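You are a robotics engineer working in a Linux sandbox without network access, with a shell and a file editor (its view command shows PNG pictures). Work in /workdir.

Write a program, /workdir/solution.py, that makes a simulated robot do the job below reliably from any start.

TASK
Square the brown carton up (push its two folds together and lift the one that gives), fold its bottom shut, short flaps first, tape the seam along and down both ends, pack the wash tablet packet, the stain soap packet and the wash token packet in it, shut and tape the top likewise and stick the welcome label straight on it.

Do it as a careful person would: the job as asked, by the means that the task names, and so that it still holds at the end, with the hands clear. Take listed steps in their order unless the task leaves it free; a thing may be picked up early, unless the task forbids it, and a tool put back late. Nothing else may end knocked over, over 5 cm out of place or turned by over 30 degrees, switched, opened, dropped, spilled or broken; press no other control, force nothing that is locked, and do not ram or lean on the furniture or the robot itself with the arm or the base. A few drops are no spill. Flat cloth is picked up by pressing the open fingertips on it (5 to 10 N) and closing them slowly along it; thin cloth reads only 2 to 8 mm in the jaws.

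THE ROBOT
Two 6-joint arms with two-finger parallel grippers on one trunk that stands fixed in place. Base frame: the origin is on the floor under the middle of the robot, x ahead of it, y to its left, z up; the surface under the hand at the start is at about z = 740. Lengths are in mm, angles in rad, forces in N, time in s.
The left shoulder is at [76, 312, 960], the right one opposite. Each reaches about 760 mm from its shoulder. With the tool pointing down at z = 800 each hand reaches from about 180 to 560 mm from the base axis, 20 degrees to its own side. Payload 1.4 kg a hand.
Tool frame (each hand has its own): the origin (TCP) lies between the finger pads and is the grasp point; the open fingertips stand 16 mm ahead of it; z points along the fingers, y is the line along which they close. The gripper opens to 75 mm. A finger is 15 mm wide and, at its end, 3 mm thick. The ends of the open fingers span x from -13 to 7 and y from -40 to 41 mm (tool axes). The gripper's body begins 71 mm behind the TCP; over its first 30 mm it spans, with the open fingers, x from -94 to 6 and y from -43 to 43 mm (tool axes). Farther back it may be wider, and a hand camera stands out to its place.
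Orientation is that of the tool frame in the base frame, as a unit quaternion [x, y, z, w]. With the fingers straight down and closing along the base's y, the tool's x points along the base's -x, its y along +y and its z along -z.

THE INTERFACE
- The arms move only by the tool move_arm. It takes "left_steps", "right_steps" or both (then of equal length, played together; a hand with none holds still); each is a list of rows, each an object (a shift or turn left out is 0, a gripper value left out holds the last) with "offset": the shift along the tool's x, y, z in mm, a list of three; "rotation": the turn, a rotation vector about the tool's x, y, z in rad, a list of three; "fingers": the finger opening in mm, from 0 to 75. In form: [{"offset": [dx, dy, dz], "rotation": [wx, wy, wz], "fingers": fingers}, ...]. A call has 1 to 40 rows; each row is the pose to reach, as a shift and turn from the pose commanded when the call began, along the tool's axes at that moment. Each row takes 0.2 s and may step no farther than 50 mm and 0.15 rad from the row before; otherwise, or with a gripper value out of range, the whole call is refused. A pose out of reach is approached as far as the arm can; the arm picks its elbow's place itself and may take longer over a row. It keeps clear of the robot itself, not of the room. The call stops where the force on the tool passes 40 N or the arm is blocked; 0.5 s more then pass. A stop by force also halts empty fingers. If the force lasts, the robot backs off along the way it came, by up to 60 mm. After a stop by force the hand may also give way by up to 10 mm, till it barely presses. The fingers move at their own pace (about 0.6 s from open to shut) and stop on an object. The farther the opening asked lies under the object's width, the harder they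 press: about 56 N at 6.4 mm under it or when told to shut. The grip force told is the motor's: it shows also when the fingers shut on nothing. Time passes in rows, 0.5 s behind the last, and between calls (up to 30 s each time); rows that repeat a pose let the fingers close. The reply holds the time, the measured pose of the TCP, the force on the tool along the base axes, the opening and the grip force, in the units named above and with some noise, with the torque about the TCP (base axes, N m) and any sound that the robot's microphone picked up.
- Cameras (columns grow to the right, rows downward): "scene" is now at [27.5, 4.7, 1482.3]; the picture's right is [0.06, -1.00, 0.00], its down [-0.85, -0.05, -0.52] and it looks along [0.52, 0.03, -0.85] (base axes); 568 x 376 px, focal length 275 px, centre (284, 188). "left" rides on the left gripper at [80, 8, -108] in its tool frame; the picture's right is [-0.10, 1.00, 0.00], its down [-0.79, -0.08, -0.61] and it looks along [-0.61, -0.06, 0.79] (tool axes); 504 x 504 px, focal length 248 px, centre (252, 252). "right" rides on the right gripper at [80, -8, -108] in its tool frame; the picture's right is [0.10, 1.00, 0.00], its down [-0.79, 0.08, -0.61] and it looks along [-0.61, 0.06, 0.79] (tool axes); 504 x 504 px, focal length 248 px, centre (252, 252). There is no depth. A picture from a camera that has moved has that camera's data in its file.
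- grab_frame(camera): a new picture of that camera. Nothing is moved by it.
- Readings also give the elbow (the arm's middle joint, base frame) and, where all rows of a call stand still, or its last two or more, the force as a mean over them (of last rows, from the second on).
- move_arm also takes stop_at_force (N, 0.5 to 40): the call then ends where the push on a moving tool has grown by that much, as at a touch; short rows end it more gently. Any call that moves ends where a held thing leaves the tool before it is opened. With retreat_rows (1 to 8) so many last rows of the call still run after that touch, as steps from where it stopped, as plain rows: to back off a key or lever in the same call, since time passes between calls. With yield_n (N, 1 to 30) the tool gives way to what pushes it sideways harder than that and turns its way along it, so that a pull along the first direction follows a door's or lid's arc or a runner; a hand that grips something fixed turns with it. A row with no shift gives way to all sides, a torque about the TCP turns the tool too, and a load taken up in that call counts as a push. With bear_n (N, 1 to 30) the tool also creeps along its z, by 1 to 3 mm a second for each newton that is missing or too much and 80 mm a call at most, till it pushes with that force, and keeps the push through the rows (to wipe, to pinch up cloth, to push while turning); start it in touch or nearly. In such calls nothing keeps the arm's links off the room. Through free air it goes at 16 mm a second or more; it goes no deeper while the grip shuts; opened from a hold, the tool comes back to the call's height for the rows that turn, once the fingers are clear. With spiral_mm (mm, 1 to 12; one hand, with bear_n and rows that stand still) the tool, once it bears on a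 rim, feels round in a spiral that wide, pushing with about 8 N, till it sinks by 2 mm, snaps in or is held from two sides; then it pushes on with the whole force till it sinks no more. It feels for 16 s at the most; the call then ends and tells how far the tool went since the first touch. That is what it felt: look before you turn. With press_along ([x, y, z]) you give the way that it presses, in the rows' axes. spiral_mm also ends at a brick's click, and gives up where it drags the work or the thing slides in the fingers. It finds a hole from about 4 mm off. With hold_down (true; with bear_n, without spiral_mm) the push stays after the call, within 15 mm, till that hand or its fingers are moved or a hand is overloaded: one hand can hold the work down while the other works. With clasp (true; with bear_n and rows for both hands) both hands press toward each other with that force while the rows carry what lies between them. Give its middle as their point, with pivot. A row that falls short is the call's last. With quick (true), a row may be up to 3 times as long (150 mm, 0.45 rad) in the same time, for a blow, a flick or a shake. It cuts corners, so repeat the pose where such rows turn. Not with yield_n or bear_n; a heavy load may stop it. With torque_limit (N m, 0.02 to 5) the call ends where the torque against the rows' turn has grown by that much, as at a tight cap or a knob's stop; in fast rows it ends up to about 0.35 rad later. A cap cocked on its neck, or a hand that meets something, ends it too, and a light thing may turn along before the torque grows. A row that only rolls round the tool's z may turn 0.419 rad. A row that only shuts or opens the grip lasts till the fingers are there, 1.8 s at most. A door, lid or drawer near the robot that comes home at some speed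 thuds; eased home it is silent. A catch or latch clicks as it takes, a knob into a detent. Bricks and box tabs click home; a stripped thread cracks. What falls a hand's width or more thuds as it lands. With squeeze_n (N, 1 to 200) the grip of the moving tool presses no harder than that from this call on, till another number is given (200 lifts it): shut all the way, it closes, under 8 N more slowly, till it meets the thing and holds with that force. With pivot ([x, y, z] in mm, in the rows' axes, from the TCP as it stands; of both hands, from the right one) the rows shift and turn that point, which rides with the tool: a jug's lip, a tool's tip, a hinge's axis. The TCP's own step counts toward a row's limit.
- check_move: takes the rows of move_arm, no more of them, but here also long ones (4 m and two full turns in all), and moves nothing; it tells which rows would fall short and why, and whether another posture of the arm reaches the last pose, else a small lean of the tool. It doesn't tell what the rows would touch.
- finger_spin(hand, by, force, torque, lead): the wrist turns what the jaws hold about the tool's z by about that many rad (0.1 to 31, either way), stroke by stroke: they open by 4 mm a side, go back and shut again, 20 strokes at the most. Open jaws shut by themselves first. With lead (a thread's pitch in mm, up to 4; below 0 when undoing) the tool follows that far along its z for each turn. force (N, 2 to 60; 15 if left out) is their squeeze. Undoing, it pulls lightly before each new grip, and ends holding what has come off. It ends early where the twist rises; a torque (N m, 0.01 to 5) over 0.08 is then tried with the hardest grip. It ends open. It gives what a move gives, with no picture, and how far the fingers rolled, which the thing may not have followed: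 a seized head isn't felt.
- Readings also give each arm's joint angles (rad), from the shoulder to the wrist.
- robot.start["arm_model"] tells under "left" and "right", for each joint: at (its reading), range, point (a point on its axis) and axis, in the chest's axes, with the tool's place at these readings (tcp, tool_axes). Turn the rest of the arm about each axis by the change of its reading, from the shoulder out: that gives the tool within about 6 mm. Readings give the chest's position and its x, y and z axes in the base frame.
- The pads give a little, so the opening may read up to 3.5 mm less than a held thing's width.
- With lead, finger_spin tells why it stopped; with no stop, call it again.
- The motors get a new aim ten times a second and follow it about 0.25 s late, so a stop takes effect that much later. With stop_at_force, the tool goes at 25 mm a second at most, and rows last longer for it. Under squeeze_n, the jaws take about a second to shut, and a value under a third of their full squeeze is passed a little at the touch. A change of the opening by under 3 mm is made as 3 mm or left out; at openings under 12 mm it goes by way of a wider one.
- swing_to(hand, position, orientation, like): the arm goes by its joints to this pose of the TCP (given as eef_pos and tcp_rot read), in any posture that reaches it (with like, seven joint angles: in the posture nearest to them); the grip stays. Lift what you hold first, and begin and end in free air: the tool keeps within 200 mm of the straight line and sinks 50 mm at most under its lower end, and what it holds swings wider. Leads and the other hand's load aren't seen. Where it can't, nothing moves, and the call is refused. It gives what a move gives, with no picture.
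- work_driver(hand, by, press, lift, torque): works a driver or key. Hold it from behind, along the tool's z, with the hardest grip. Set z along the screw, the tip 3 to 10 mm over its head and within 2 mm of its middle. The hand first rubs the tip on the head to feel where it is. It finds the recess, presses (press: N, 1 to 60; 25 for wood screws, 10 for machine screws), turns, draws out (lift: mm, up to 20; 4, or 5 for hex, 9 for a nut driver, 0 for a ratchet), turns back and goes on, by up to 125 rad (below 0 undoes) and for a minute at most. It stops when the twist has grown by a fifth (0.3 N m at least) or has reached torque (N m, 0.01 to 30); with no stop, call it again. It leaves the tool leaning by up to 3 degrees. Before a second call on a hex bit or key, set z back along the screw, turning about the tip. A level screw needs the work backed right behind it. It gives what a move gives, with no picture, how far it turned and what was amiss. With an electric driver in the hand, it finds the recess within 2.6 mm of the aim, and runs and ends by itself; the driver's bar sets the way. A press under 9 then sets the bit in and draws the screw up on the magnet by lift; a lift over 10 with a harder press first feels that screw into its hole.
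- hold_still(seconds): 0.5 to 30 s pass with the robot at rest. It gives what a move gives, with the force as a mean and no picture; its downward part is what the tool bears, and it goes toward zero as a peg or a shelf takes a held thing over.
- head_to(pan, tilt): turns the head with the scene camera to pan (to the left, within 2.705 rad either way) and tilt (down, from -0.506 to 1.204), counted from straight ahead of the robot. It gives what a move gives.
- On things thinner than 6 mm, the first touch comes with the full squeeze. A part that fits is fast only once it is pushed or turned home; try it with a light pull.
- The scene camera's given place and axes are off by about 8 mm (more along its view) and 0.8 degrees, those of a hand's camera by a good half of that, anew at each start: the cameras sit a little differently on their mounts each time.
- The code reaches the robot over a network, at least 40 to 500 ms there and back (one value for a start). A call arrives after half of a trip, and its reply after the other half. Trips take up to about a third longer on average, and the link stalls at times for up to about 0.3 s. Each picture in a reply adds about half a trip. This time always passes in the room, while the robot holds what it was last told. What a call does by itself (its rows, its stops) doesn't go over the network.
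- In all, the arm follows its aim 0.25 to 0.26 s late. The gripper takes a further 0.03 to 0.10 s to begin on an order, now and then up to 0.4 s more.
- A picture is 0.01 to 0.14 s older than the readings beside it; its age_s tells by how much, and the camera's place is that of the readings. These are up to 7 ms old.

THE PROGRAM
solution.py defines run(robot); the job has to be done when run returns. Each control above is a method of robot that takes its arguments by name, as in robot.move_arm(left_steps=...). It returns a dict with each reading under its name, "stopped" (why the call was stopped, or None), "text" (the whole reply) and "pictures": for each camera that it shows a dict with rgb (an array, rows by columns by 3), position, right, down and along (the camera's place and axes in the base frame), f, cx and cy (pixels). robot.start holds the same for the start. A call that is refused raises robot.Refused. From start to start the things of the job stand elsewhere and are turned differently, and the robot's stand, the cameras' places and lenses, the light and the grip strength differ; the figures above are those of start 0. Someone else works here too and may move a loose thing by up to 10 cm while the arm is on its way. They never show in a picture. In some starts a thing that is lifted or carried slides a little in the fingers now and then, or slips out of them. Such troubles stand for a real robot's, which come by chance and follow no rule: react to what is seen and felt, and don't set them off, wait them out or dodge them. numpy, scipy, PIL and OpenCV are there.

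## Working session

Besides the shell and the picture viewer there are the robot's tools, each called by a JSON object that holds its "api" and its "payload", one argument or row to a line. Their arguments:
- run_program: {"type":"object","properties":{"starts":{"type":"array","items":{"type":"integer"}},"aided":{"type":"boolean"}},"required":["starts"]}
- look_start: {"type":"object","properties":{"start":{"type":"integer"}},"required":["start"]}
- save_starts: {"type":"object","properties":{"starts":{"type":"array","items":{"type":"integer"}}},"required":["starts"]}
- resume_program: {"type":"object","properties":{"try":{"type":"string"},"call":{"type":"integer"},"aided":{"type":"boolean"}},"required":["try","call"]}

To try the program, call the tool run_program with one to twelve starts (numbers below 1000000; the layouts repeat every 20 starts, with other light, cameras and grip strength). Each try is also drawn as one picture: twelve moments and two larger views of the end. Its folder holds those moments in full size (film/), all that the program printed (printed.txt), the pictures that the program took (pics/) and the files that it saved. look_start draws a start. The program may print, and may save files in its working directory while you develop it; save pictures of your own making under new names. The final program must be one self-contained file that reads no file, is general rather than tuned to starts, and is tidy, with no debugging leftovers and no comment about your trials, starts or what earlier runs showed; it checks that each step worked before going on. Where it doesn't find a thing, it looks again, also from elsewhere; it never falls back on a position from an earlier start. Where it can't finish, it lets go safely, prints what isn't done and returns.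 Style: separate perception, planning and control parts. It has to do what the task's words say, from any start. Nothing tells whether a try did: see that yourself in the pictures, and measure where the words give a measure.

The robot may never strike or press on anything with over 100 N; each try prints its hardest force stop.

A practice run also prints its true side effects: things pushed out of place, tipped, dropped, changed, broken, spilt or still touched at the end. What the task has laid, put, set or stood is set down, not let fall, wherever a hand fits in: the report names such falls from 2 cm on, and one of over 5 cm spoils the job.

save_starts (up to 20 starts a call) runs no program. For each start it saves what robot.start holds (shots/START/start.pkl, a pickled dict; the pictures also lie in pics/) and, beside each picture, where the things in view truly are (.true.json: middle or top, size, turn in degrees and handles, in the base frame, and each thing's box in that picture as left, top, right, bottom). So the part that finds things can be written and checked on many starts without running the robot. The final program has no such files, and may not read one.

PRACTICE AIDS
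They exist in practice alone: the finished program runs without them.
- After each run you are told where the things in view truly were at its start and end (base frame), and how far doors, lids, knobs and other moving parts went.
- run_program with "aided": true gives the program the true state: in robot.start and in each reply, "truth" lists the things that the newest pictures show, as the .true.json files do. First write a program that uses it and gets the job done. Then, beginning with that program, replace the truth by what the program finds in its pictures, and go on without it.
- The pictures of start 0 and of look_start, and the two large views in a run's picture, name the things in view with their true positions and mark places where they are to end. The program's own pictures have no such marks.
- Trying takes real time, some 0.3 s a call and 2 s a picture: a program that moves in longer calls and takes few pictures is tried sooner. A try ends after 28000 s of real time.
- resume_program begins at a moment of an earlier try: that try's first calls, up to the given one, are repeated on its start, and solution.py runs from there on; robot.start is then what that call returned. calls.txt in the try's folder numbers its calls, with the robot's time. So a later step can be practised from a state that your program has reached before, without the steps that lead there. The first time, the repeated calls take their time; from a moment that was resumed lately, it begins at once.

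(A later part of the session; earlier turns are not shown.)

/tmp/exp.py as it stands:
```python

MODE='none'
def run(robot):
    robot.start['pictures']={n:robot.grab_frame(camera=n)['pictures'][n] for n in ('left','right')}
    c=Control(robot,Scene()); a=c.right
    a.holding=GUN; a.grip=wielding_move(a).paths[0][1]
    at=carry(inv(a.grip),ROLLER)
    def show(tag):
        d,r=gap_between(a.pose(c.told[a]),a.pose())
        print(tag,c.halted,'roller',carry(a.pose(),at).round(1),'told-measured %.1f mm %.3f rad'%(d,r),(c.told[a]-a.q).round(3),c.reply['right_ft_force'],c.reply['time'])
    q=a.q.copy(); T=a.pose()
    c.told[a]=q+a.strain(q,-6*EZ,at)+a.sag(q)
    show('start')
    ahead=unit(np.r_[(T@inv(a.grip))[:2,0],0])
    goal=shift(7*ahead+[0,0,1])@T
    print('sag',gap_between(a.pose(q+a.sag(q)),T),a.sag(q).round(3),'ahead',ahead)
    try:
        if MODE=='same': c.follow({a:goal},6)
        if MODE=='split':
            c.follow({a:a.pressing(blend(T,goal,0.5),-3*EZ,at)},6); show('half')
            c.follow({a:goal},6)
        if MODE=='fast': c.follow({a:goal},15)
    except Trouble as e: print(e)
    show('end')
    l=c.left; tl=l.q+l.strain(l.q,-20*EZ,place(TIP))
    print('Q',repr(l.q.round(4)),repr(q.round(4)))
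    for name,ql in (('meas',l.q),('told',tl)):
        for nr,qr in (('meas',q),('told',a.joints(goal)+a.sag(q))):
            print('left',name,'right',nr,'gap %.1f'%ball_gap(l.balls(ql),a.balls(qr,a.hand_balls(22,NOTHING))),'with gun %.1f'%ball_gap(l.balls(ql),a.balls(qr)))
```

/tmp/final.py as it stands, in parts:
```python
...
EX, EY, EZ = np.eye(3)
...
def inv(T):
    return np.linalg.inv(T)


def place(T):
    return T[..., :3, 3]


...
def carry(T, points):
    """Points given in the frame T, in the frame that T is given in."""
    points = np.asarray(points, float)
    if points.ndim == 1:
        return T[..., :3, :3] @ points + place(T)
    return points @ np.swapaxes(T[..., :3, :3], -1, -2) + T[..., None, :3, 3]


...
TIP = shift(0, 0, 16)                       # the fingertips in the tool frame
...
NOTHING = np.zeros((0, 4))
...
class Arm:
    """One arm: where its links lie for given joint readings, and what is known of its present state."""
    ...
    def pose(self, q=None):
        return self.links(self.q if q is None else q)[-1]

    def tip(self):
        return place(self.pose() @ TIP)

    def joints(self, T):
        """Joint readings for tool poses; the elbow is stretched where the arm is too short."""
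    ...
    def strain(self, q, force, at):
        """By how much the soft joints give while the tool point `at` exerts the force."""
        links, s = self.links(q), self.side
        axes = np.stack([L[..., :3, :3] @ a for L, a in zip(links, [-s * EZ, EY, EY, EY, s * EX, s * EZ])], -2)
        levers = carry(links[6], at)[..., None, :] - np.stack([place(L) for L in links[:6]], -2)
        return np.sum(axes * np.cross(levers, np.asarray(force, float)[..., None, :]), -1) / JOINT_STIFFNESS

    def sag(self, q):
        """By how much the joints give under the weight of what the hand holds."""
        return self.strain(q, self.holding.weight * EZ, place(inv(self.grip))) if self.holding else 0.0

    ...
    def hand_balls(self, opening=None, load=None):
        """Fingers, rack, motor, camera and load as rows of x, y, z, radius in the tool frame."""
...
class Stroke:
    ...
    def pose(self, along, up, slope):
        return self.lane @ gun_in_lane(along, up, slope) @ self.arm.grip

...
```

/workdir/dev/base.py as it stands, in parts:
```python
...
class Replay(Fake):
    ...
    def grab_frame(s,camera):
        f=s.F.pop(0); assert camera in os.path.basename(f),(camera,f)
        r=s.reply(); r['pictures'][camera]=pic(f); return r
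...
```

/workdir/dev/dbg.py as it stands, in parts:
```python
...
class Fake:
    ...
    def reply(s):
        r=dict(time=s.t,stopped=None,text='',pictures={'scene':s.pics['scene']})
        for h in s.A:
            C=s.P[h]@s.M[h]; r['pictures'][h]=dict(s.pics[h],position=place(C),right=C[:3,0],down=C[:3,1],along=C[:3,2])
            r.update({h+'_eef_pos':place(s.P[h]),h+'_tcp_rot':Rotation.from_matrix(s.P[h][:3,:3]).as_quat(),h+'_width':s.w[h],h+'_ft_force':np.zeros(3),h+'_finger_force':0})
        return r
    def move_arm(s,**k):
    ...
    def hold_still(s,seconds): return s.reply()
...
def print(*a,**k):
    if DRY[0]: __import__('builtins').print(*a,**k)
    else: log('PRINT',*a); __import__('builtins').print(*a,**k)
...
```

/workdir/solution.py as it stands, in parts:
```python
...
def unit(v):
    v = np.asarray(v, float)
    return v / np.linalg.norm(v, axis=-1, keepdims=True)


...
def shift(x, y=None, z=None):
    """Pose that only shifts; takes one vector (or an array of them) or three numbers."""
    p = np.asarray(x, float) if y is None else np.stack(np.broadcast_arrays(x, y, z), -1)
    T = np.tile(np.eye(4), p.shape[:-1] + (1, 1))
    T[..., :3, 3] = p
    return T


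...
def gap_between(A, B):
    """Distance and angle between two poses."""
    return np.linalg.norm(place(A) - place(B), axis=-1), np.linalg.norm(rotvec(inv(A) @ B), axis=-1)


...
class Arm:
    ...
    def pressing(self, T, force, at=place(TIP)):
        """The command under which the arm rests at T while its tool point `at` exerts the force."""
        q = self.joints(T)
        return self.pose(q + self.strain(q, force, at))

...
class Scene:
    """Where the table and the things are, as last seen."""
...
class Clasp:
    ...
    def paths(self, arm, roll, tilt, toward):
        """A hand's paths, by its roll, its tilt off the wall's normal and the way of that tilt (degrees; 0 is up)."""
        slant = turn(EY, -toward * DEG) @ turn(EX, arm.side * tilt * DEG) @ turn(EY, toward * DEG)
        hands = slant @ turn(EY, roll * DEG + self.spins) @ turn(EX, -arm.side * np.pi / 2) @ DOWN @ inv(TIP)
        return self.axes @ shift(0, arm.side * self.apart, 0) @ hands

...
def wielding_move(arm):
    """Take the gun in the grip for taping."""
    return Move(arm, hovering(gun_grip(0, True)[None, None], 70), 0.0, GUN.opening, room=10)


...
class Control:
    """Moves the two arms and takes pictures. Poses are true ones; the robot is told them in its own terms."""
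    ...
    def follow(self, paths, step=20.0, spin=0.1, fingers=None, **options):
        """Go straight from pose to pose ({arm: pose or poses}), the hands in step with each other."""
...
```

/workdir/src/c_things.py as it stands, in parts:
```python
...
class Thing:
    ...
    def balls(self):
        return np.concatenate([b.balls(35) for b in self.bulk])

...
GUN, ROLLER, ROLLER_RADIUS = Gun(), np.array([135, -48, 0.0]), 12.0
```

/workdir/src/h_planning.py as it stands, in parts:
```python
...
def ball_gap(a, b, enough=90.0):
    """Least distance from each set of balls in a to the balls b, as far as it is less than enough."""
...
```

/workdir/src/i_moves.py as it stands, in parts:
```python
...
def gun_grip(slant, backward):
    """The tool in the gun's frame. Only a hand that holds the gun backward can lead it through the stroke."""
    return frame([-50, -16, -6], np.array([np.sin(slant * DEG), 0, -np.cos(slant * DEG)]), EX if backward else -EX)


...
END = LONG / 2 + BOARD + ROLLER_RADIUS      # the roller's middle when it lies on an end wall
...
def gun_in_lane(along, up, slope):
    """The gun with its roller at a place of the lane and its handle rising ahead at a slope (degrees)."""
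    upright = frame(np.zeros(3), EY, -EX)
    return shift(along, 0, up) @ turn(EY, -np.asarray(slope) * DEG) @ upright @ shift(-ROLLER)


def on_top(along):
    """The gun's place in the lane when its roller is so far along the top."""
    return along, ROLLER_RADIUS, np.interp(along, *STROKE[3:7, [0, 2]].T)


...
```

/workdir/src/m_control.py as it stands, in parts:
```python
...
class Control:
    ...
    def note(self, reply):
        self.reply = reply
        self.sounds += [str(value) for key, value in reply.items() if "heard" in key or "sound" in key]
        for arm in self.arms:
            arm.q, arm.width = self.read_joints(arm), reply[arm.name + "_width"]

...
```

{"api": "resume_program", "payload": {
  "try": "123_start122",
  "call": 310
}}

```text
start 122: the program ran to its end; ended at 509 s after 2 calls; force stops 0; side effects: wc carton back bottom is still touched; wc gun is still touched; picture: runs/127_start122/film.png
truly, at the start (base frame, mm): brown carton middle [334.0, 103.0, 742.0], turned -88.0 degrees; wash tablet packet middle [406.0, 318.0, 758.0], turned 73.0 degrees; brown carton inside top [289.0, 102.0, 818.0], turned -88.0 degrees; stain soap packet middle [351.0, 425.0, 755.0], turned -156.0 degrees; wash token packet middle [246.0, 266.0, 755.0], turned -65.0 degrees; welcome label middle [516.0, -228.0, 815.0], turned -92.0 degrees; brown carton back bottom flap middle [249.0, -49.0, 751.0], turned to 0.0 degrees (shut 90.0, open 0.0); brown carton back wall middle [338.0, -47.0, 751.0], turned to 178.0 degrees (shut 90.0, open 0.0); brown carton left wall middle [333.0, 138.0, 748.0], turned to 2.0 degrees (shut 90.0, open 0.0); brown carton left bottom flap middle [248.0, 136.0, 748.0], turned to 0.0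 degrees (shut 90.0, open 0.0); brown carton front bottom flap middle [245.0, 101.0, 742.0], turned to 0.0 degrees (shut 90.0, open 0.0); brown carton left top flap middle [417.0, 141.0, 748.0], turned to 0.0 degrees (shut 90.0, open 0.0); brown carton back top flap middle [427.0, -44.0, 751.0], turned to 0.0 degrees (shut 90.0, open 0.0); brown carton front top flap middle [422.0, 106.0, 742.0], turned to 0.0 degrees (shut 90.0, open 0.0); leaflet middle [645.0, 157.0, 873.0], turned -80.0 degrees; label feeder middle [542.0, -229.0, 777.0], turned -92.0 degrees
truly, at the end (base frame, mm): brown carton middle [375.0, -50.0, 866.0], turned -15.0 degrees; wash tablet packet middle [406.0, 318.0, 758.0], turned 73.0 degrees; brown carton inside top [394.0, 24.0, 911.0], turned -15.0 degrees; wash token packet middle [289.0, 317.0, 755.0], turned -63.0 degrees; welcome label middle [516.0, -228.0, 815.0], turned -92.0 degrees; brown carton back bottom flap middle [411.0, 60.0, 917.0], turned to 90.4 degrees (shut 90.0, open 0.0); brown carton front bottom flap middle [385.0, -13.0, 917.0], turned to 90.4 degrees (shut 90.0, open 0.0); brown carton left bottom flap middle [326.0, 40.0, 910.0], turned to 94.9 degrees (shut 90.0, open 0.0); red tape gun middle [227.0, 70.0, 1060.0], turned -14.0 degrees; brown carton back wall middle [420.0, 97.0, 866.0], turned to 92.6 degrees (shut 90.0, open 0.0); brown carton left wall middle [290.0, 52.0, 866.0], turned to 87.4 degrees (shut 90.0, open 0.0); brown carton right wall middle [506.0, -5.0, 866.0], turned to 87.4 degrees (shut 90.0, open 0.0); brown carton front top flap middle [375.0, -50.0, 778.0], turned to 0.3 degrees (shut 90.0, open 0.0); leaflet middle [645.0, 157.0, 873.0], turned -80.0 degrees; label feeder middle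 [542.0, -229.0, 777.0], turned -92.0 degrees
truly, parts that move: brown carton back bottom flap turns from 90 (shut) to 0 (open) degrees: 0 at the start, 0 to 90.4 on the way, 90.4 at the end; brown carton back wall turns from 90 (shut) to 0 (open) degrees: 178 at the start, 92.6 to 178 on the way, 92.6 at the end; brown carton left wall turns from 90 (shut) to 0 (open) degrees: 2 at the start, 2 to 87.4 on the way, 87.4 at the end; brown carton left bottom flap turns from 90 (shut) to 0 (open) degrees: 0 at the start, 0 to 94.9 on the way, 94.9 at the end; brown carton front bottom flap turns from 90 (shut) to 0 (open) degrees: 0 at the start, 0 to 90.4 on the way, 90.4 at the end; brown carton left top flap turns from 90 (shut) to 0 (open) degrees: 0 at the start, 0 to 0 on the way, 0 at the end; brown carton back top flap turns from 90 (shut) to 0 (open) degrees: 0 at the start, 0 to 0 on the way, 0 at the end; brown carton front top flap turns from 90 (shut) to 0 (open) degrees: 0 at the start, 0 to 0.3 on the way, 0.3 at the end
start None roller [284.5  56.6 950.3] told-measured 14.2 mm 0.062 rad [0.    0.006 0.007 0.029 0.003 0.051] [0.0, 0.2, 1.0] 508.7
sag (np.float64(47.25579283129587), np.float64(0.15457284850520042)) [ 0.    -0.022 -0.027 -0.106 -0.003 -0.038] ahead [ 0.97566304 -0.21927526  0.        ]
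end None roller [284.5  56.6 950.3] told-measured 14.2 mm 0.062 rad [0.    0.006 0.007 0.029 0.003 0.051] [0.0, 0.2, 1.0] 508.7
Q array([ 0.7418,  0.5679,  1.2801,  1.0705,  1.64  , -0.314 ]) array([ 1.4187, -0.3588,  2.5511, -0.6849,  1.6968, -0.8384])
left meas right meas gap 73.7 with gun 37.9
left meas right told gap 47.8 with gun 9.1
left told right meas gap 58.0 with gun 25.9
left told right told gap 34.3 with gun -11.8
```

```bash
cd /workdir/dev; python3 - <<'E'
from base import *
l,a=Arm('left'),Arm('right')
l.q=np.array([ 0.7418,  0.5679,  1.2801,  1.0705,  1.64  , -0.314 ]); a.q=np.array([ 1.4187, -0.3588,  2.5511, -0.6849,  1.6968, -0.8384])
l.width=0; a.width=22; a.holding=GUN; a.grip=gun_grip(0,True); at=carry(inv(a.grip),ROLLER)
lane=a.pose()@inv(a.grip)@inv(gun_in_lane(*on_top(106)))
print(lane.round(2)); print('left tip in lane',carry(inv(lane),l.tip()).round(), (inv(lane)@l.pose())[:3,:3].round(2))
tl=l.q+l.strain(l.q,-20*EZ,place(TIP))
for al,up,sl,push in [(106,12,41,(0,-6)),(END-12,13,40,(0,-3)),(END-12,13,40,(0,0)),(END+4,6,39,(0,0)),(END+7,-14,38,(0,0)),(END,-13,38,(-2.5,0)),(END,-13,38,(-7.5,0)),(END,-42,38,(-7.5,0)),(END,-42,56,(-6,0)),(END+30,-38,55,(0,0))]:
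    q=a.joints(lane@gun_in_lane(al,up,sl)@a.grip); t=q+a.strain(q,lane[:3,:3]@[push[0],0,push[1]],at); t=t+a.sag(t)
    b=a.hand_balls(22,NOTHING)
    print(al,up,sl,push,'plain %.0f told %.0f'%(ball_gap(l.balls(tl),a.balls(q,b)),ball_gap(l.balls(tl),a.balls(t,b))))
E
```

```text
[[ -1.   -0.3   0.  386.2]
 [  0.3  -1.   -0.1  28.6]
 [  0.   -0.1   1.  935. ]
 [  0.    0.    0.    1. ]]
left tip in lane [ -8.  -1. -19.] [[ 0.7 -0.7 -0.3]
 [-0.7 -0.7  0.1]
 [-0.2  0.1 -1. ]]
106 12 41 (0, -6) plain 58 told 62
113.0 13 40 (0, -3) plain 56 told 50
113.0 13 40 (0, 0) plain 56 told 46
129.0 6 39 (0, 0) plain 54 told 47
132.0 -14 38 (0, 0) plain 60 told 51
125.0 -13 38 (-2.5, 0) plain 60 told 52
125.0 -13 38 (-7.5, 0) plain 60 told 63
125.0 -42 38 (-7.5, 0) plain 73 told 74
125.0 -42 56 (-6, 0) plain 73 told 30
155.0 -38 55 (0, 0) plain 62 told 48
```

```bash
cd /workdir/dev; sed -i "s/^MODE='none'/MODE='same'/; s/goal=shift(7\*ahead/goal=shift(-7*ahead/" /tmp/exp.py; cat ../src/[a-y]_*.py /tmp/exp.py > ../solution.py; sed -n 1195,1204p ../runs/120_start100/log.txt | cut -c1-200; grep -c "" ../runs/120_start100/log.txt; grep -h -A3 "roll \[.*\] \[106\." ../runs/120_*/log.txt | grep -v held | head -0; grep -h -B2 "\[113\.  13\.  40\.\]" ../runs/120_*/log.txt | grep -v "held\|^--" | cut -c1-100 | head -40
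```

```text
      box [461  95 -21] z792 tilt0 up0 W87 BT=90 FT=90 LT=97 RB=90 RT=92
   #720 t1253 l [477 117 956] lag [ 13 -13  68] F [-5 -1 -2] w 19.9 m0.36
   #721 t1255 r [237 189 965] lag [ -4  -3 -19] F [-1  0 -3] w 21.8 m0.54
      box [462  94 -21] z792 tilt0 up0 W87 BT=90 FT=90 LT=97 RB=90 RT=92
   HALT stopped in row 5 (right hand): the arm was blocked; the commanded pose is now the measured one gap 53
      held err [-0.8  9.3 -0.2] yaw -26.0 tilt 82
   #722 t1258 r [ 232  171 1044] lag [ 0  2 38] F [ 2  1 -4] w 21.8 m0.47
      held err [-0.2  8.8 -0.1] yaw -17.0 tilt 93
   #723 t1261 l [ 375  442 1111] lag [-10  19   3] F [1 0 2] w 19.9 m0.52
STEP put_back right
1494
   #377 t646 r [ 167  113 1082] lag [2 0 2] F [ 0 -1 -6] w 21.8 m0.54
  roll [115.   -6.1  18.4] [113.  13.  40.] (0, 0) []
RAISE a move ended early: stopped in row 12 (right hand): the arm was blocked; the commanded pose is
  roll [122.6   6.5  -5.6] [113.  13.  40.] (0, 0) []
   #804 t1433 r [ 248  196 1007] lag [0 0 1] F [ 0 -2 -4] w 21.8 m0.45
  roll [115.7  -3.4  16.8] [113.  13.  40.] (0, 0) []
   #433 t695 r [ 219  145 1081] lag [ 1 -2  4] F [ 0  0 -3] w 21.8 m0.70
  roll [116.7  -3.7  15.8] [113.  13.  40.] (0, 0) []
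   #761 t1254 r [ 219  160 1008] lag [2 0 1] F [ 0 -1 -2] w 21.8 m0.44
  roll [117.   -4.1  17.4] [113.  13.  40.] (0, 0) []
   #390 t619 r [ 164  120 1084] lag [ 0 -1  4] F [ 0 -2 -5] w 21.8 m0.55
  roll [118.4  -7.   19.2] [113.  13.  40.] (0, 0) []
   #752 t1228 r [ 148  210 1010] lag [ 1 -1  4] F [ 0 -1 -4] w 21.8 m0.53
  roll [117.1  -5.9  17.6] [113.  13.  40.] (0, 0) []
   #352 t593 r [ 166  129 1081] lag [ 1 -1  5] F [ 1  0 -4] w 21.9 m0.58
  roll [116.3  -5.1  17.6] [113.  13.  40.] (0, 0) []
   #689 t1192 r [ 184  188 1009] lag [ 3 -1  4] F [ 1 -1 -4] w 21.9 m0.49
  roll [117.2  -6.2  16.9] [113.  13.  40.] (0, 0) []
   #325 t504 r [ 161  112 1082] lag [ 0 -1  4] F [ 0 -1 -5] w 21.8 m0.51
  roll [118.   -4.5  18. ] [113.  13.  40.] (0, 0) []
   #654 t1028 r [ 169  187 1009] lag [ 1 -1  3] F [ 0  0 -6] w 21.8 m0.45
  roll [119.2  -6.6  17. ] [113.  13.  40.] (0, 0) []
```

{"api": "resume_program", "payload": {
  "try": "123_start122",
  "call": 310
}}

```text
start 122: the program ran to its end; ended at 512 s after 3 calls; force stops 0; side effects: wc carton back bottom is still touched; wc gun is still touched; picture: runs/128_start122/film.png
truly, at the start (base frame, mm): brown carton middle [334.0, 103.0, 742.0], turned -88.0 degrees; wash tablet packet middle [406.0, 318.0, 758.0], turned 73.0 degrees; brown carton inside top [289.0, 102.0, 818.0], turned -88.0 degrees; stain soap packet middle [351.0, 425.0, 755.0], turned -156.0 degrees; wash token packet middle [246.0, 266.0, 755.0], turned -65.0 degrees; welcome label middle [516.0, -228.0, 815.0], turned -92.0 degrees; brown carton back bottom flap middle [249.0, -49.0, 751.0], turned to 0.0 degrees (shut 90.0, open 0.0); brown carton back wall middle [338.0, -47.0, 751.0], turned to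 178.0 degrees (shut 90.0, open 0.0); brown carton left wall middle [333.0, 138.0, 748.0], turned to 2.0 degrees (shut 90.0, open 0.0); brown carton left bottom flap middle [248.0, 136.0, 748.0], turned to 0.0 degrees (shut 90.0, open 0.0); brown carton front bottom flap middle [245.0, 101.0, 742.0], turned to 0.0 degrees (shut 90.0, open 0.0); brown carton left top flap middle [417.0, 141.0, 748.0], turned to 0.0 degrees (shut 90.0, open 0.0); brown carton back top flap middle [427.0, -44.0, 751.0], turned to 0.0 degrees (shut 90.0, open 0.0); brown carton front top flap middle [422.0, 106.0, 742.0], turned to 0.0 degrees (shut 90.0, open 0.0); leaflet middle [645.0, 157.0, 873.0], turned -80.0 degrees; label feeder middle [542.0, -229.0, 777.0], turned -92.0 degrees
truly, at the end (base frame, mm): brown carton middle [375.0, -50.0, 866.0], turned -15.0 degrees; wash tablet packet middle [406.0, 318.0, 758.0], turned 73.0 degrees; brown carton inside top [394.0, 24.0, 911.0], turned -15.0 degrees; wash token packet middle [289.0, 317.0, 755.0], turned -63.0 degrees; welcome label middle [516.0, -228.0, 815.0], turned -92.0 degrees; brown carton back bottom flap middle [411.0, 60.0, 917.0], turned to 90.5 degrees (shut 90.0, open 0.0); brown carton front bottom flap middle [385.0, -13.0, 917.0], turned to 90.4 degrees (shut 90.0, open 0.0); brown carton left bottom flap middle [326.0, 40.0, 910.0], turned to 94.9 degrees (shut 90.0, open 0.0); red tape gun middle [216.0, 74.0, 1061.0], turned -13.0 degrees; brown carton back wall middle [420.0, 97.0, 866.0], turned to 92.6 degrees (shut 90.0, open 0.0); brown carton left wall middle [290.0, 52.0, 866.0], turned to 87.4 degrees (shut 90.0, open 0.0); brown carton right wall middle [506.0, -5.0, 866.0], turned to 87.4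 degrees (shut 90.0, open 0.0); brown carton front top flap middle [375.0, -50.0, 778.0], turned to 0.3 degrees (shut 90.0, open 0.0); brown carton left top flap middle [290.0, 51.0, 782.0], turned to 1.2 degrees (shut 90.0, open 0.0); leaflet middle [645.0, 157.0, 873.0], turned -80.0 degrees; label feeder middle [542.0, -229.0, 777.0], turned -92.0 degrees
truly, parts that move: brown carton back bottom flap turns from 90 (shut) to 0 (open) degrees: 0 at the start, 0 to 90.5 on the way, 90.5 at the end; brown carton back wall turns from 90 (shut) to 0 (open) degrees: 178 at the start, 92.6 to 178 on the way, 92.6 at the end; brown carton left wall turns from 90 (shut) to 0 (open) degrees: 2 at the start, 2 to 87.4 on the way, 87.4 at the end; brown carton left bottom flap turns from 90 (shut) to 0 (open) degrees: 0 at the start, 0 to 94.9 on the way, 94.9 at the end; brown carton front bottom flap turns from 90 (shut) to 0 (open) degrees: 0 at the start, 0 to 90.4 on the way, 90.4 at the end; brown carton left top flap turns from 90 (shut) to 0 (open) degrees: 0 at the start, 0 to 1.2 on the way, 1.2 at the end; brown carton back top flap turns from 90 (shut) to 0 (open) degrees: 0 at the start, 0 to 0 on the way, 0 at the end; brown carton front top flap turns from 90 (shut) to 0 (open) degrees: 0 at the start, 0 to 0.3 on the way, 0.3 at the end
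start None roller [284.5  56.6 950.3] told-measured 14.2 mm 0.062 rad [0.    0.006 0.007 0.029 0.003 0.051] [0.0, 0.2, 1.0] 508.7
sag (np.float64(47.25579283129587), np.float64(0.15457284850520042)) [ 0.    -0.022 -0.027 -0.106 -0.003 -0.038] ahead [ 0.97566304 -0.21927526  0.        ]
end None roller [276.9  62.4 955.9] told-measured 43.1 mm 0.140 rad [-0.002 -0.019 -0.027 -0.095  0.012 -0.028] [0.5, -0.6, -4.2] 512.2
Q array([ 0.7419,  0.5682,  1.2797,  1.0707,  1.6401, -0.3139]) array([ 1.4187, -0.3588,  2.5511, -0.6849,  1.6968, -0.8384])
left meas right meas gap 73.6 with gun 37.8
left meas right told gap 54.1 with gun 18.5
left told right meas gap 57.9 with gun 25.9
left told right told gap 44.1 with gun -6.4
```

```bash
cd /workdir/dev; cat > /tmp/exp.py <<'E'

def run(robot):
    robot.start['pictures']={n:robot.grab_frame(camera=n)['pictures'][n] for n in ('left','right')}
    c=Control(robot,Scene()); a=c.right
    a.holding=GUN; a.grip=wielding_move(a).paths[0][1]
    at=carry(inv(a.grip),ROLLER)
    def show(tag):
        d,r=gap_between(a.pose(c.told[a]),a.pose())
        print(tag,(c.halted or '')[:70],'roller',carry(a.pose(),at).round(1),'told-measured %.1f mm %.3f rad'%(d,r))
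    q=a.q.copy(); T=a.pose()
    c.told[a]=q+a.strain(q,-6*EZ,at)+a.sag(q)
    ahead=-unit(np.r_[(T@inv(a.grip))[:2,0],0])
    def go(tag,goal,f,step=6):
        try: c.follow({a:a.pressing(goal,-f*EZ,at)},step)
        except Trouble as e: pass
        show(tag)
    for fwd,up in ((3,0),(0,0),(0,-4),(0,-10),(0,-20)):
        go('release %s %s'%(fwd,up),shift(fwd*ahead+[0,0,up])@T,0)
        go('   press',T,6); go('   press',T,6)
    for f in (10,14):
        go('   press %d'%f,T,f)
        go('release from %d'%f,shift(0,0,-20)@T,0)
E
cat ../src/[a-y]_*.py /tmp/exp.py > ../solution.py
```

```text
(no output)
```

{"api": "resume_program", "payload": {
  "try": "123_start122",
  "call": 310
}}

```text
start 122: the program ran to its end; ended at 555 s after 21 calls; force stops 0; side effects: wc carton back bottom is still touched; wc gun is still touched; picture: runs/129_start122/film.png
truly, at the start (base frame, mm): brown carton middle [334.0, 103.0, 742.0], turned -88.0 degrees; wash tablet packet middle [406.0, 318.0, 758.0], turned 73.0 degrees; brown carton inside top [289.0, 102.0, 818.0], turned -88.0 degrees; stain soap packet middle [351.0, 425.0, 755.0], turned -156.0 degrees; wash token packet middle [246.0, 266.0, 755.0], turned -65.0 degrees; welcome label middle [516.0, -228.0, 815.0], turned -92.0 degrees; brown carton back bottom flap middle [249.0, -49.0, 751.0], turned to 0.0 degrees (shut 90.0, open 0.0); brown carton back wall middle [338.0, -47.0, 751.0], turned to 178.0 degrees (shut 90.0, open 0.0); brown carton left wall middle [333.0, 138.0, 748.0], turned to 2.0 degrees (shut 90.0, open 0.0); brown carton left bottom flap middle [248.0, 136.0, 748.0], turned to 0.0 degrees (shut 90.0, open 0.0); brown carton front bottom flap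 middle [245.0, 101.0, 742.0], turned to 0.0 degrees (shut 90.0, open 0.0); brown carton left top flap middle [417.0, 141.0, 748.0], turned to 0.0 degrees (shut 90.0, open 0.0); brown carton back top flap middle [427.0, -44.0, 751.0], turned to 0.0 degrees (shut 90.0, open 0.0); brown carton front top flap middle [422.0, 106.0, 742.0], turned to 0.0 degrees (shut 90.0, open 0.0); leaflet middle [645.0, 157.0, 873.0], turned -80.0 degrees; label feeder middle [542.0, -229.0, 777.0], turned -92.0 degrees
truly, at the end (base frame, mm): brown carton middle [375.0, -50.0, 866.0], turned -15.0 degrees; wash tablet packet middle [406.0, 318.0, 758.0], turned 73.0 degrees; brown carton inside top [394.0, 24.0, 911.0], turned -15.0 degrees; wash token packet middle [289.0, 317.0, 755.0], turned -63.0 degrees; welcome label middle [516.0, -228.0, 815.0], turned -92.0 degrees; brown carton back bottom flap middle [411.0, 60.0, 917.0], turned to 90.5 degrees (shut 90.0, open 0.0); brown carton front bottom flap middle [385.0, -13.0, 917.0], turned to 90.4 degrees (shut 90.0, open 0.0); brown carton left bottom flap middle [326.0, 40.0, 910.0], turned to 94.9 degrees (shut 90.0, open 0.0); red tape gun middle [223.0, 74.0, 1059.0], turned -11.0 degrees; brown carton back wall middle [420.0, 97.0, 866.0], turned to 92.6 degrees (shut 90.0, open 0.0); brown carton left wall middle [289.0, 52.0, 866.0], turned to 87.4 degrees (shut 90.0, open 0.0); brown carton right wall middle [506.0, -5.0, 866.0], turned to 87.4 degrees (shut 90.0, open 0.0); brown carton front top flap middle [375.0, -50.0, 778.0], turned to 0.4 degrees (shut 90.0, open 0.0); brown carton left top flap middle [290.0, 51.0, 782.0], turned to 1.2 degrees (shut 90.0, open 0.0); leaflet middle [645.0, 157.0, 873.0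], turned -80.0 degrees; label feeder middle [542.0, -229.0, 777.0], turned -92.0 degrees
truly, parts that move: brown carton back bottom flap turns from 90 (shut) to 0 (open) degrees: 0 at the start, 0 to 90.5 on the way, 90.5 at the end; brown carton back wall turns from 90 (shut) to 0 (open) degrees: 178 at the start, 92.6 to 178 on the way, 92.6 at the end; brown carton left wall turns from 90 (shut) to 0 (open) degrees: 2 at the start, 2 to 87.4 on the way, 87.4 at the end; brown carton left bottom flap turns from 90 (shut) to 0 (open) degrees: 0 at the start, 0 to 94.9 on the way, 94.9 at the end; brown carton front bottom flap turns from 90 (shut) to 0 (open) degrees: 0 at the start, 0 to 90.4 on the way, 90.4 at the end; brown carton left top flap turns from 90 (shut) to 0 (open) degrees: 0 at the start, 0 to 1.2 on the way, 1.2 at the end; brown carton back top flap turns from 90 (shut) to 0 (open) degrees: 0 at the start, 0 to 0 on the way, 0 at the end; brown carton front top flap turns from 90 (shut) to 0 (open) degrees: 0 at the start, 0 to 0.4 on the way, 0.4 at the end
release 3 0  roller [282.4  61.3 955.9] told-measured 42.5 mm 0.136 rad
   press  roller [280.  59. 950.] told-measured 17.5 mm 0.069 rad
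   press  roller [280.   59.  950.1] told-measured 17.6 mm 0.069 rad
release 0 0  roller [282.1  61.8 956.3] told-measured 42.2 mm 0.137 rad
   press  roller [279.4  59.9 950.3] told-measured 18.3 mm 0.068 rad
   press  roller [279.5  59.9 950.3] told-measured 18.3 mm 0.068 rad
release 0 -4  roller [283.2  63.5 954.8] told-measured 39.6 mm 0.127 rad
   press  roller [281.2  59.4 950.1] told-measured 17.2 mm 0.072 rad
   press  roller [281.3  59.4 950.1] told-measured 17.2 mm 0.072 rad
release 0 -10  roller [285.3  64.4 954.5] told-measured 34.5 mm 0.112 rad
   press  roller [281.   59.9 950.3] told-measured 17.3 mm 0.075 rad
   press  roller [282.2  59.1 950.3] told-measured 17.0 mm 0.074 rad
release 0 -20  roller [286.9  69.  953.9] told-measured 26.1 mm 0.084 rad
   press  roller [282.1  60.5 950.2] told-measured 16.6 mm 0.077 rad
   press  roller [283.   59.9 950.5] told-measured 16.7 mm 0.075 rad
   press 10  roller [281.1  58.3 947.2] told-measured 57.3 mm 0.202 rad
release from 10  roller [287.5  66.8 953.7] told-measured 26.5 mm 0.094 rad
   press 14  roller [279.8  53.3 942.6] told-measured 96.3 mm 0.329 rad
release from 14  roller [289.2  66.2 953.4] told-measured 27.2 mm 0.089 rad
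```

```bash
cd /workdir/dev; cat > ../solution.py <<'E'
def run(robot):
    print(robot.start['text'][:1500])
E
```

```text
(no output)
```

{"api": "resume_program", "payload": {
  "try": "123_start122",
  "call": 311
}}

```text
start 122: the program ran to its end; ended at 512 s after 0 calls; force stops 0; side effects: wc gun is still touched; picture: runs/130_start122/film.png
truly, at the start (base frame, mm): brown carton middle [334.0, 103.0, 742.0], turned -88.0 degrees; wash tablet packet middle [406.0, 318.0, 758.0], turned 73.0 degrees; brown carton inside top [289.0, 102.0, 818.0], turned -88.0 degrees; stain soap packet middle [351.0, 425.0, 755.0], turned -156.0 degrees; wash token packet middle [246.0, 266.0, 755.0], turned -65.0 degrees; welcome label middle [516.0, -228.0, 815.0], turned -92.0 degrees; brown carton back bottom flap middle [249.0, -49.0, 751.0], turned to 0.0 degrees (shut 90.0, open 0.0); brown carton back wall middle [338.0, -47.0, 751.0], turned to 178.0 degrees (shut 90.0, open 0.0); brown carton left wall middle [333.0, 138.0, 748.0], turned to 2.0 degrees (shut 90.0, open 0.0); brown carton left bottom flap middle [248.0, 136.0, 748.0], turned to 0.0 degrees (shut 90.0, open 0.0); brown carton front bottom flap middle [245.0, 101.0, 742.0], turned to 0.0 degrees (shut 90.0, open 0.0); brown carton left top flap middle [417.0, 141.0, 748.0], turned to 0.0 degrees (shut 90.0, open 0.0); brown carton back top flap middle [427.0, -44.0, 751.0], turned to 0.0 degrees (shut 90.0, open 0.0); brown carton front top flap middle [422.0, 106.0, 742.0], turned to 0.0 degrees (shut 90.0, open 0.0); leaflet middle [645.0, 157.0, 873.0], turned -80.0 degrees; label feeder middle [542.0, -229.0, 777.0], turned -92.0 degrees
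truly, at the end (base frame, mm): brown carton middle [389.0, -53.0, 866.0], turned -13.0 degrees; wash tablet packet middle [406.0, 318.0, 758.0], turned 73.0 degrees; brown carton inside top [405.0, 22.0, 911.0], turned -13.0 degrees; wash token packet middle [289.0, 317.0, 755.0], turned -63.0 degrees; welcome label middle [516.0, -228.0, 815.0], turned -92.0 degrees; brown carton back bottom flap middle [420.0, 59.0, 917.0], turned to 90.5 degrees (shut 90.0, open 0.0); brown carton front bottom flap middle [397.0, -15.0, 917.0], turned to 90.4 degrees (shut 90.0, open 0.0); brown carton left bottom flap middle [336.0, 36.0, 910.0], turned to 95.0 degrees (shut 90.0, open 0.0); red tape gun middle [212.0, 70.0, 1031.0], turned -18.0 degrees; brown carton back wall middle [428.0, 96.0, 866.0], turned to 92.6 degrees (shut 90.0, open 0.0); brown carton left wall middle [299.0, 46.0, 866.0], turned to 87.4 degrees (shut 90.0, open 0.0); brown carton right wall middle [518.0, -3.0, 866.0], turned to 87.4 degrees (shut 90.0, open 0.0); brown carton front top flap middle [389.0, -52.0, 778.0], turned to 0.2 degrees (shut 90.0, open 0.0); brown carton left top flap middle [300.0, 46.0, 782.0], turned to 1.2 degrees (shut 90.0, open 0.0); leaflet middle [645.0, 157.0, 873.0], turned -80.0 degrees; label feeder middle [542.0, -229.0, 777.0], turned -92.0 degrees
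truly, parts that move: brown carton back bottom flap turns from 90 (shut) to 0 (open) degrees: 0 at the start, 0 to 90.5 on the way, 90.5 at the end; brown carton back wall turns from 90 (shut) to 0 (open) degrees: 178 at the start, 92.6 to 178 on the way, 92.6 at the end; brown carton left wall turns from 90 (shut) to 0 (open) degrees: 2 at the start, 2 to 87.4 on the way, 87.4 at the end; brown carton left bottom flap turns from 90 (shut) to 0 (open) degrees: 0 at the start, 0 to 95 on the way, 95 at the end; brown carton front bottom flap turns from 90 (shut) to 0 (open) degrees: 0 at the start, 0 to 90.4 on the way, 90.4 at the end; brown carton left top flap turns from 90 (shut) to 0 (open) degrees: 0 at the start, 0 to 1.2 on the way, 1.2 at the end; brown carton back top flap turns from 90 (shut) to 0 (open) degrees: 0 at the start, 0 to 0 on the way, 0 at the end; brown carton front top flap turns from 90 (shut) to 0 (open) degrees: 0 at the start, 0 to 0.3 on the way, 0.2 at the end
time: 512.1
left_eef_pos: [395.8, 30.6, 935.9]
left_tcp_rot: [0.497, 0.858, 0.016, 0.128]
left_ft_force: [-0.7, -0.9, -0.6]
left_torque: [0.0, -0.07, -0.01]
left_width: 0.0
left_finger_force: 40.7
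left_joint angles: [0.742, 0.56, 0.0, 1.276, 1.063, 1.658, -0.319]
left_elbow: [178.1, 191.9, 1183.9]
right_eef_pos: [161.6, 86.9, 1072.7]
right_tcp_rot: [-0.628, 0.346, 0.17, 0.676]
right_ft_force: [-1.3, 0.2, -3.5]
right_torque: [0.16, 0.23, -0.07]
right_width: 21.8
right_finger_force: 51.7
right_joint angles: [1.452, -0.344, 0.0, 2.559, -0.614, 1.71, -0.819]
right_elbow: [52.1, -369.0, 1209.1]
right joints allow a turn about the tool's z of: [2.793, -1.047]
chest position: [0.1, 0.0, 960.1]
chest axes: [[1.0, 0.0, 0.0], [0.0, 1.0, -0.0001], [0.0, 0.0001, 1.0]]
head pan, tilt: [-0.002, 1.052]
stops so far: 1
stopped in row 11 (right hand): the arm was blocked; the commanded pose is now the measured one
```

```bash
cd /workdir/dev; sed -n '1185,1300p' ../runs/120_start100/log.txt | grep " l \[\|HALT\|STEP" | cut -c1-120 | head -24; grep -n "swing_to" ../runs/120_start100/calls.txt ../runs/123_start122/calls.txt; cat > ../solution.py <<'E'
def run(robot):
    def show(r): print(r['left_eef_pos'],r['left_ft_force'],r['right_eef_pos'],r['right_ft_force'],r['stopped'])
    show(robot.start)
    show(robot.hold_still(seconds=1))
    show(robot.move_arm(left_steps=[dict(offset=[0,0,0])]*2))
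    show(robot.move_arm(left_steps=[dict(offset=[0,0,-10*k]) for k in (1,2,3)]))
E
```

```text
   #717 t1245 l [465 121 842] lag [ 25 -35  66] F [ 1  0 21] w 0.0 m0.43
   HALT stopped in row 12 (right hand): the arm was blocked; the commanded pose is now the measured one gap 27
STEP recover
   #719 t1251 l [482  96 917] lag [ 18 -20  69] F [ 4 -1  1] w 19.9 m0.41
   #720 t1253 l [477 117 956] lag [ 13 -13  68] F [-5 -1 -2] w 19.9 m0.36
   HALT stopped in row 5 (right hand): the arm was blocked; the commanded pose is now the measured one gap 53
   #723 t1261 l [ 375  442 1111] lag [-10  19   3] F [1 0 2] w 19.9 m0.52
STEP put_back right
   HALT stopped in row 1 (right hand): the force on the tool passed its limit at 40 N (the readings are from after the s
   #737 t1301 l [ 301  303 1034] lag [ 2  4 20] F [0 2 2] w 19.9 m0.08
STEP fetch_gun
STEP lay_strip
STEP hold_flaps_down
   #753 t1329 l [ 301  302 1038] lag [-110  195  118] F [ 0  0 -1] w 75.0 m-0.00
   HALT left hand out of reach, approached as far as the arm can: row 2 (row 2: joint 4 at its end (1 is at the shoulder
   #755 t1332 l [411 108 919] lag [ 0  1 -2] F [-4  1 -2] w 75.0 m0.53
   #758 t1335 l [415 106 921] lag [ 1 -3 -1] F [ 3 -2  0] w 75.0 m0.52
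   #759 t1337 l [416 107 883] lag [ 1 -1  2] F [1 0 1] w 75.0 m0.57
   #760 t1339 l [398 116 844] lag [ 2 -2  6] F [0 0 3] w 50.0 m0.62
   #761 t1341 l [398 116 843] lag [ 3 -3 31] F [-2  0 17] w 49.8 m0.62
   #762 t1342 l [398 116 843] lag [-7  2 31] F [-3  2 18] w 49.8 m0.63
   #763 t1344 l [397 116 842] lag [ 8 -7 52] F [-4  3 25] w 49.8 m0.63
   #784 t1390 l [397 115 878] lag [-1 -1 -3] F [-2  2 -1] w 50.0 m0.58
   #785 t1394 l [480 145 887] lag [-1  1  1] F [-1 -1  0] w 0.0 m0.48
../runs/120_start100/calls.txt:1:1 0.9 s swing_to
../runs/120_start100/calls.txt:3:3 4.1 s swing_to
../runs/120_start100/calls.txt:754:754 1329.9 s swing_to
../runs/123_start122/calls.txt:1:1 0.8 s swing_to
../runs/123_start122/calls.txt:3:3 5.2 s swing_to
```

{"api": "resume_program", "payload": {
  "try": "123_start122",
  "call": 311
}}

```text
start 122: the program ran to its end; ended at 516 s after 3 calls; force stops 0; side effects: wc gun is still touched; picture: runs/131_start122/film.png
truly, at the start (base frame, mm): brown carton middle [334.0, 103.0, 742.0], turned -88.0 degrees; wash tablet packet middle [406.0, 318.0, 758.0], turned 73.0 degrees; brown carton inside top [289.0, 102.0, 818.0], turned -88.0 degrees; stain soap packet middle [351.0, 425.0, 755.0], turned -156.0 degrees; wash token packet middle [246.0, 266.0, 755.0], turned -65.0 degrees; welcome label middle [516.0, -228.0, 815.0], turned -92.0 degrees; brown carton back bottom flap middle [249.0, -49.0, 751.0], turned to 0.0 degrees (shut 90.0, open 0.0); brown carton back wall middle [338.0, -47.0, 751.0], turned to 178.0 degrees (shut 90.0, open 0.0); brown carton left wall middle [333.0, 138.0, 748.0], turned to 2.0 degrees (shut 90.0, open 0.0); brown carton left bottom flap middle [248.0, 136.0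, 748.0], turned to 0.0 degrees (shut 90.0, open 0.0); brown carton front bottom flap middle [245.0, 101.0, 742.0], turned to 0.0 degrees (shut 90.0, open 0.0); brown carton left top flap middle [417.0, 141.0, 748.0], turned to 0.0 degrees (shut 90.0, open 0.0); brown carton back top flap middle [427.0, -44.0, 751.0], turned to 0.0 degrees (shut 90.0, open 0.0); brown carton front top flap middle [422.0, 106.0, 742.0], turned to 0.0 degrees (shut 90.0, open 0.0); leaflet middle [645.0, 157.0, 873.0], turned -80.0 degrees; label feeder middle [542.0, -229.0, 777.0], turned -92.0 degrees
truly, at the end (base frame, mm): brown carton middle [389.0, -53.0, 866.0], turned -13.0 degrees; wash tablet packet middle [406.0, 318.0, 758.0], turned 73.0 degrees; brown carton inside top [405.0, 22.0, 911.0], turned -13.0 degrees; wash token packet middle [289.0, 317.0, 755.0], turned -63.0 degrees; welcome label middle [516.0, -228.0, 815.0], turned -92.0 degrees; brown carton back bottom flap middle [420.0, 59.0, 917.0], turned to 90.5 degrees (shut 90.0, open 0.0); brown carton front bottom flap middle [397.0, -15.0, 917.0], turned to 90.4 degrees (shut 90.0, open 0.0); brown carton left bottom flap middle [336.0, 36.0, 910.0], turned to 95.0 degrees (shut 90.0, open 0.0); red tape gun middle [212.0, 70.0, 1030.0], turned -18.0 degrees; brown carton back wall middle [428.0, 96.0, 866.0], turned to 92.6 degrees (shut 90.0, open 0.0); brown carton left wall middle [299.0, 46.0, 866.0], turned to 87.4 degrees (shut 90.0, open 0.0); brown carton right wall middle [518.0, -3.0, 866.0], turned to 87.4 degrees (shut 90.0, open 0.0); brown carton left top flap middle [300.0, 46.0, 782.0], turned to 1.2 degrees (shut 90.0, open 0.0); brown carton front top flap middle [389.0, -52.0, 778.0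], turned to 0.2 degrees (shut 90.0, open 0.0); leaflet middle [645.0, 157.0, 873.0], turned -80.0 degrees; label feeder middle [542.0, -229.0, 777.0], turned -92.0 degrees
truly, parts that move: brown carton back bottom flap turns from 90 (shut) to 0 (open) degrees: 0 at the start, 0 to 90.5 on the way, 90.5 at the end; brown carton back wall turns from 90 (shut) to 0 (open) degrees: 178 at the start, 92.6 to 178 on the way, 92.6 at the end; brown carton left wall turns from 90 (shut) to 0 (open) degrees: 2 at the start, 2 to 87.4 on the way, 87.4 at the end; brown carton left bottom flap turns from 90 (shut) to 0 (open) degrees: 0 at the start, 0 to 95 on the way, 95 at the end; brown carton front bottom flap turns from 90 (shut) to 0 (open) degrees: 0 at the start, 0 to 90.4 on the way, 90.4 at the end; brown carton left top flap turns from 90 (shut) to 0 (open) degrees: 0 at the start, 0 to 1.2 on the way, 1.2 at the end; brown carton back top flap turns from 90 (shut) to 0 (open) degrees: 0 at the start, 0 to 0 on the way, 0 at the end; brown carton front top flap turns from 90 (shut) to 0 (open) degrees: 0 at the start, 0 to 0.3 on the way, 0.2 at the end
[395.8, 30.6, 935.9] [-0.7, -0.9, -0.6] [161.6, 86.9, 1072.7] [-1.3, 0.2, -3.5] stopped in row 11 (right hand): the arm was blocked; the commanded pose is now the measured one
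[395.1, 30.0, 935.3] [-0.3, -0.8, 0.6] [161.5, 86.8, 1072.2] [0.0, 0.3, -2.0] None
[395.1, 30.0, 935.3] [0.2, -0.3, 0.6] [161.4, 86.7, 1072.0] [0.4, -0.1, -2.8] None
[385.3, 35.6, 955.6] [-0.2, 0.7, -1.7] [161.4, 86.6, 1071.8] [-1.2, 0.2, -2.4] None
```

```bash
cd /workdir/dev; grep -n "stop_at_force" ../src/*.py | cut -c1-190; cat > /tmp/exp.py <<'E'

def run(robot):
    P=dict(position=[0,0,0],right=[1,0,0],down=[0,1,0],along=[0,0,1])
    robot.start['pictures']={n:P for n in ('left','right')}
    c=Control(robot,Scene()); a=c.right
    a.holding=GUN; a.grip=wielding_move(a).paths[0][1]
    at=carry(inv(a.grip),ROLLER)
    def show(tag):
        d,r=gap_between(a.pose(c.told[a]),a.pose())
        print(tag,(c.halted or '')[:110],'roller',carry(a.pose(),at).round(1),'told-measured %.1f mm %.3f rad'%(d,r),'left F',c.reply['left_ft_force'])
    q=a.q.copy(); T=a.pose()
    c.told[a]=q+a.strain(q,-6*EZ,at)+a.sag(q)
    ahead=-unit(np.r_[(T@inv(a.grip))[:2,0],0])
    def go(tag,goal,f,step=6,**o):
        try: c.follow({a:a.pressing(goal,-f*EZ,at)},step,**o)
        except Trouble as e: pass
        show(tag)
    for fwd,up in ((7,3),(7,6),(5,10),(3,14)):
        go('release %s %s'%(fwd,up),shift(fwd*ahead+[0,0,up])@T,0)
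        if c.halted: return
        go('   press',T,6); go('   press',T,6)
    go('touch',T,12,stop_at_force=2)
    c.note(robot.hold_still(seconds=1)); show('after')
E
cat ../src/[a-y]_*.py /tmp/exp.py > ../solution.py
```

```text
../src/m_control.py:105:            if not self.halted or "stop_at_force" in options:
```

{"api": "resume_program", "payload": {
  "try": "123_start122",
  "call": 310
}}

```text
start 122: the program ran to its end; ended at 526 s after 7 calls; force stops 0; side effects: wc carton back bottom is still touched; wc gun is still touched; picture: runs/132_start122/film.png
truly, at the start (base frame, mm): brown carton middle [334.0, 103.0, 742.0], turned -88.0 degrees; wash tablet packet middle [406.0, 318.0, 758.0], turned 73.0 degrees; brown carton inside top [289.0, 102.0, 818.0], turned -88.0 degrees; stain soap packet middle [351.0, 425.0, 755.0], turned -156.0 degrees; wash token packet middle [246.0, 266.0, 755.0], turned -65.0 degrees; welcome label middle [516.0, -228.0, 815.0], turned -92.0 degrees; brown carton back bottom flap middle [249.0, -49.0, 751.0], turned to 0.0 degrees (shut 90.0, open 0.0); brown carton back wall middle [338.0, -47.0, 751.0], turned to 178.0 degrees (shut 90.0, open 0.0); brown carton left wall middle [333.0, 138.0, 748.0], turned to 2.0 degrees (shut 90.0, open 0.0); brown carton left bottom flap middle [248.0, 136.0, 748.0], turned to 0.0 degrees (shut 90.0, open 0.0); brown carton front bottom flap middle [245.0, 101.0, 742.0], turned to 0.0 degrees (shut 90.0, open 0.0); brown carton left top flap middle [417.0, 141.0, 748.0], turned to 0.0 degrees (shut 90.0, open 0.0); brown carton back top flap middle [427.0, -44.0, 751.0], turned to 0.0 degrees (shut 90.0, open 0.0); brown carton front top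 flap middle [422.0, 106.0, 742.0], turned to 0.0 degrees (shut 90.0, open 0.0); leaflet middle [645.0, 157.0, 873.0], turned -80.0 degrees; label feeder middle [542.0, -229.0, 777.0], turned -92.0 degrees
truly, at the end (base frame, mm): brown carton middle [375.0, -50.0, 866.0], turned -15.0 degrees; wash tablet packet middle [406.0, 318.0, 758.0], turned 73.0 degrees; brown carton inside top [395.0, 24.0, 911.0], turned -15.0 degrees; wash token packet middle [289.0, 317.0, 755.0], turned -63.0 degrees; welcome label middle [516.0, -228.0, 815.0], turned -92.0 degrees; brown carton back bottom flap middle [411.0, 60.0, 917.0], turned to 90.5 degrees (shut 90.0, open 0.0); brown carton front bottom flap middle [385.0, -13.0, 917.0], turned to 90.4 degrees (shut 90.0, open 0.0); brown carton left bottom flap middle [326.0, 40.0, 910.0], turned to 94.9 degrees (shut 90.0, open 0.0); red tape gun middle [214.0, 73.0, 1061.0], turned -13.0 degrees; brown carton back wall middle [420.0, 97.0, 866.0], turned to 92.6 degrees (shut 90.0, open 0.0); brown carton left wall middle [290.0, 52.0, 866.0], turned to 87.4 degrees (shut 90.0, open 0.0); brown carton right wall middle [506.0, -5.0, 866.0], turned to 87.4 degrees (shut 90.0, open 0.0); brown carton front top flap middle [375.0, -50.0, 778.0], turned to 0.3 degrees (shut 90.0, open 0.0); brown carton left top flap middle [290.0, 51.0, 782.0], turned to 1.2 degrees (shut 90.0, open 0.0); leaflet middle [645.0, 157.0, 873.0], turned -80.0 degrees; label feeder middle [542.0, -229.0, 777.0], turned -92.0 degrees
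truly, parts that move: brown carton back bottom flap turns from 90 (shut) to 0 (open) degrees: 0 at the start, 0 to 90.5 on the way, 90.5 at the end; brown carton back wall turns from 90 (shut) to 0 (open) degrees: 178 at the start, 92.6 to 178 on the way, 92.6 at the end; brown carton left wall turns from 90 (shut) to 0 (open) degrees: 2 at the start, 2 to 87.4 on the way, 87.4 at the end; brown carton left bottom flap turns from 90 (shut) to 0 (open) degrees: 0 at the start, 0 to 94.9 on the way, 94.9 at the end; brown carton front bottom flap turns from 90 (shut) to 0 (open) degrees: 0 at the start, 0 to 90.4 on the way, 90.4 at the end; brown carton left top flap turns from 90 (shut) to 0 (open) degrees: 0 at the start, 0 to 1.2 on the way, 1.2 at the end; brown carton back top flap turns from 90 (shut) to 0 (open) degrees: 0 at the start, 0 to 0 on the way, 0 at the end; brown carton front top flap turns from 90 (shut) to 0 (open) degrees: 0 at the start, 0 to 0.3 on the way, 0.3 at the end
release 7 3  roller [277.4  62.1 957.4] told-measured 43.9 mm 0.136 rad left F [1.8, -1.3, 19.3]
   press  roller [257.4  37.9 892.7] told-measured 36.0 mm 0.121 rad left F [0.9, -2.0, 19.7]
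   press  roller [257.3  37.7 892.6] told-measured 36.0 mm 0.119 rad left F [1.3, -0.9, 19.5]
release 7 6  roller [272.4  65.  956.2] told-measured 46.6 mm 0.150 rad left F [1.3, -0.6, 19.8]
   press  roller [257.2  36.9 890.6] told-measured 37.7 mm 0.124 rad left F [1.6, -0.8, 18.9]
   press  roller [257.3  36.7 890.4] told-measured 37.9 mm 0.125 rad left F [2.3, -1.2, 19.5]
release 5 10 right hand out of reach, approached as far as the arm can: row 13 (row 13: the arm would meet the other arm; s roller [274.3  59.2 954. ] told-measured 38.1 mm 0.124 rad left F [0.7, -2.1, 19.9]
```

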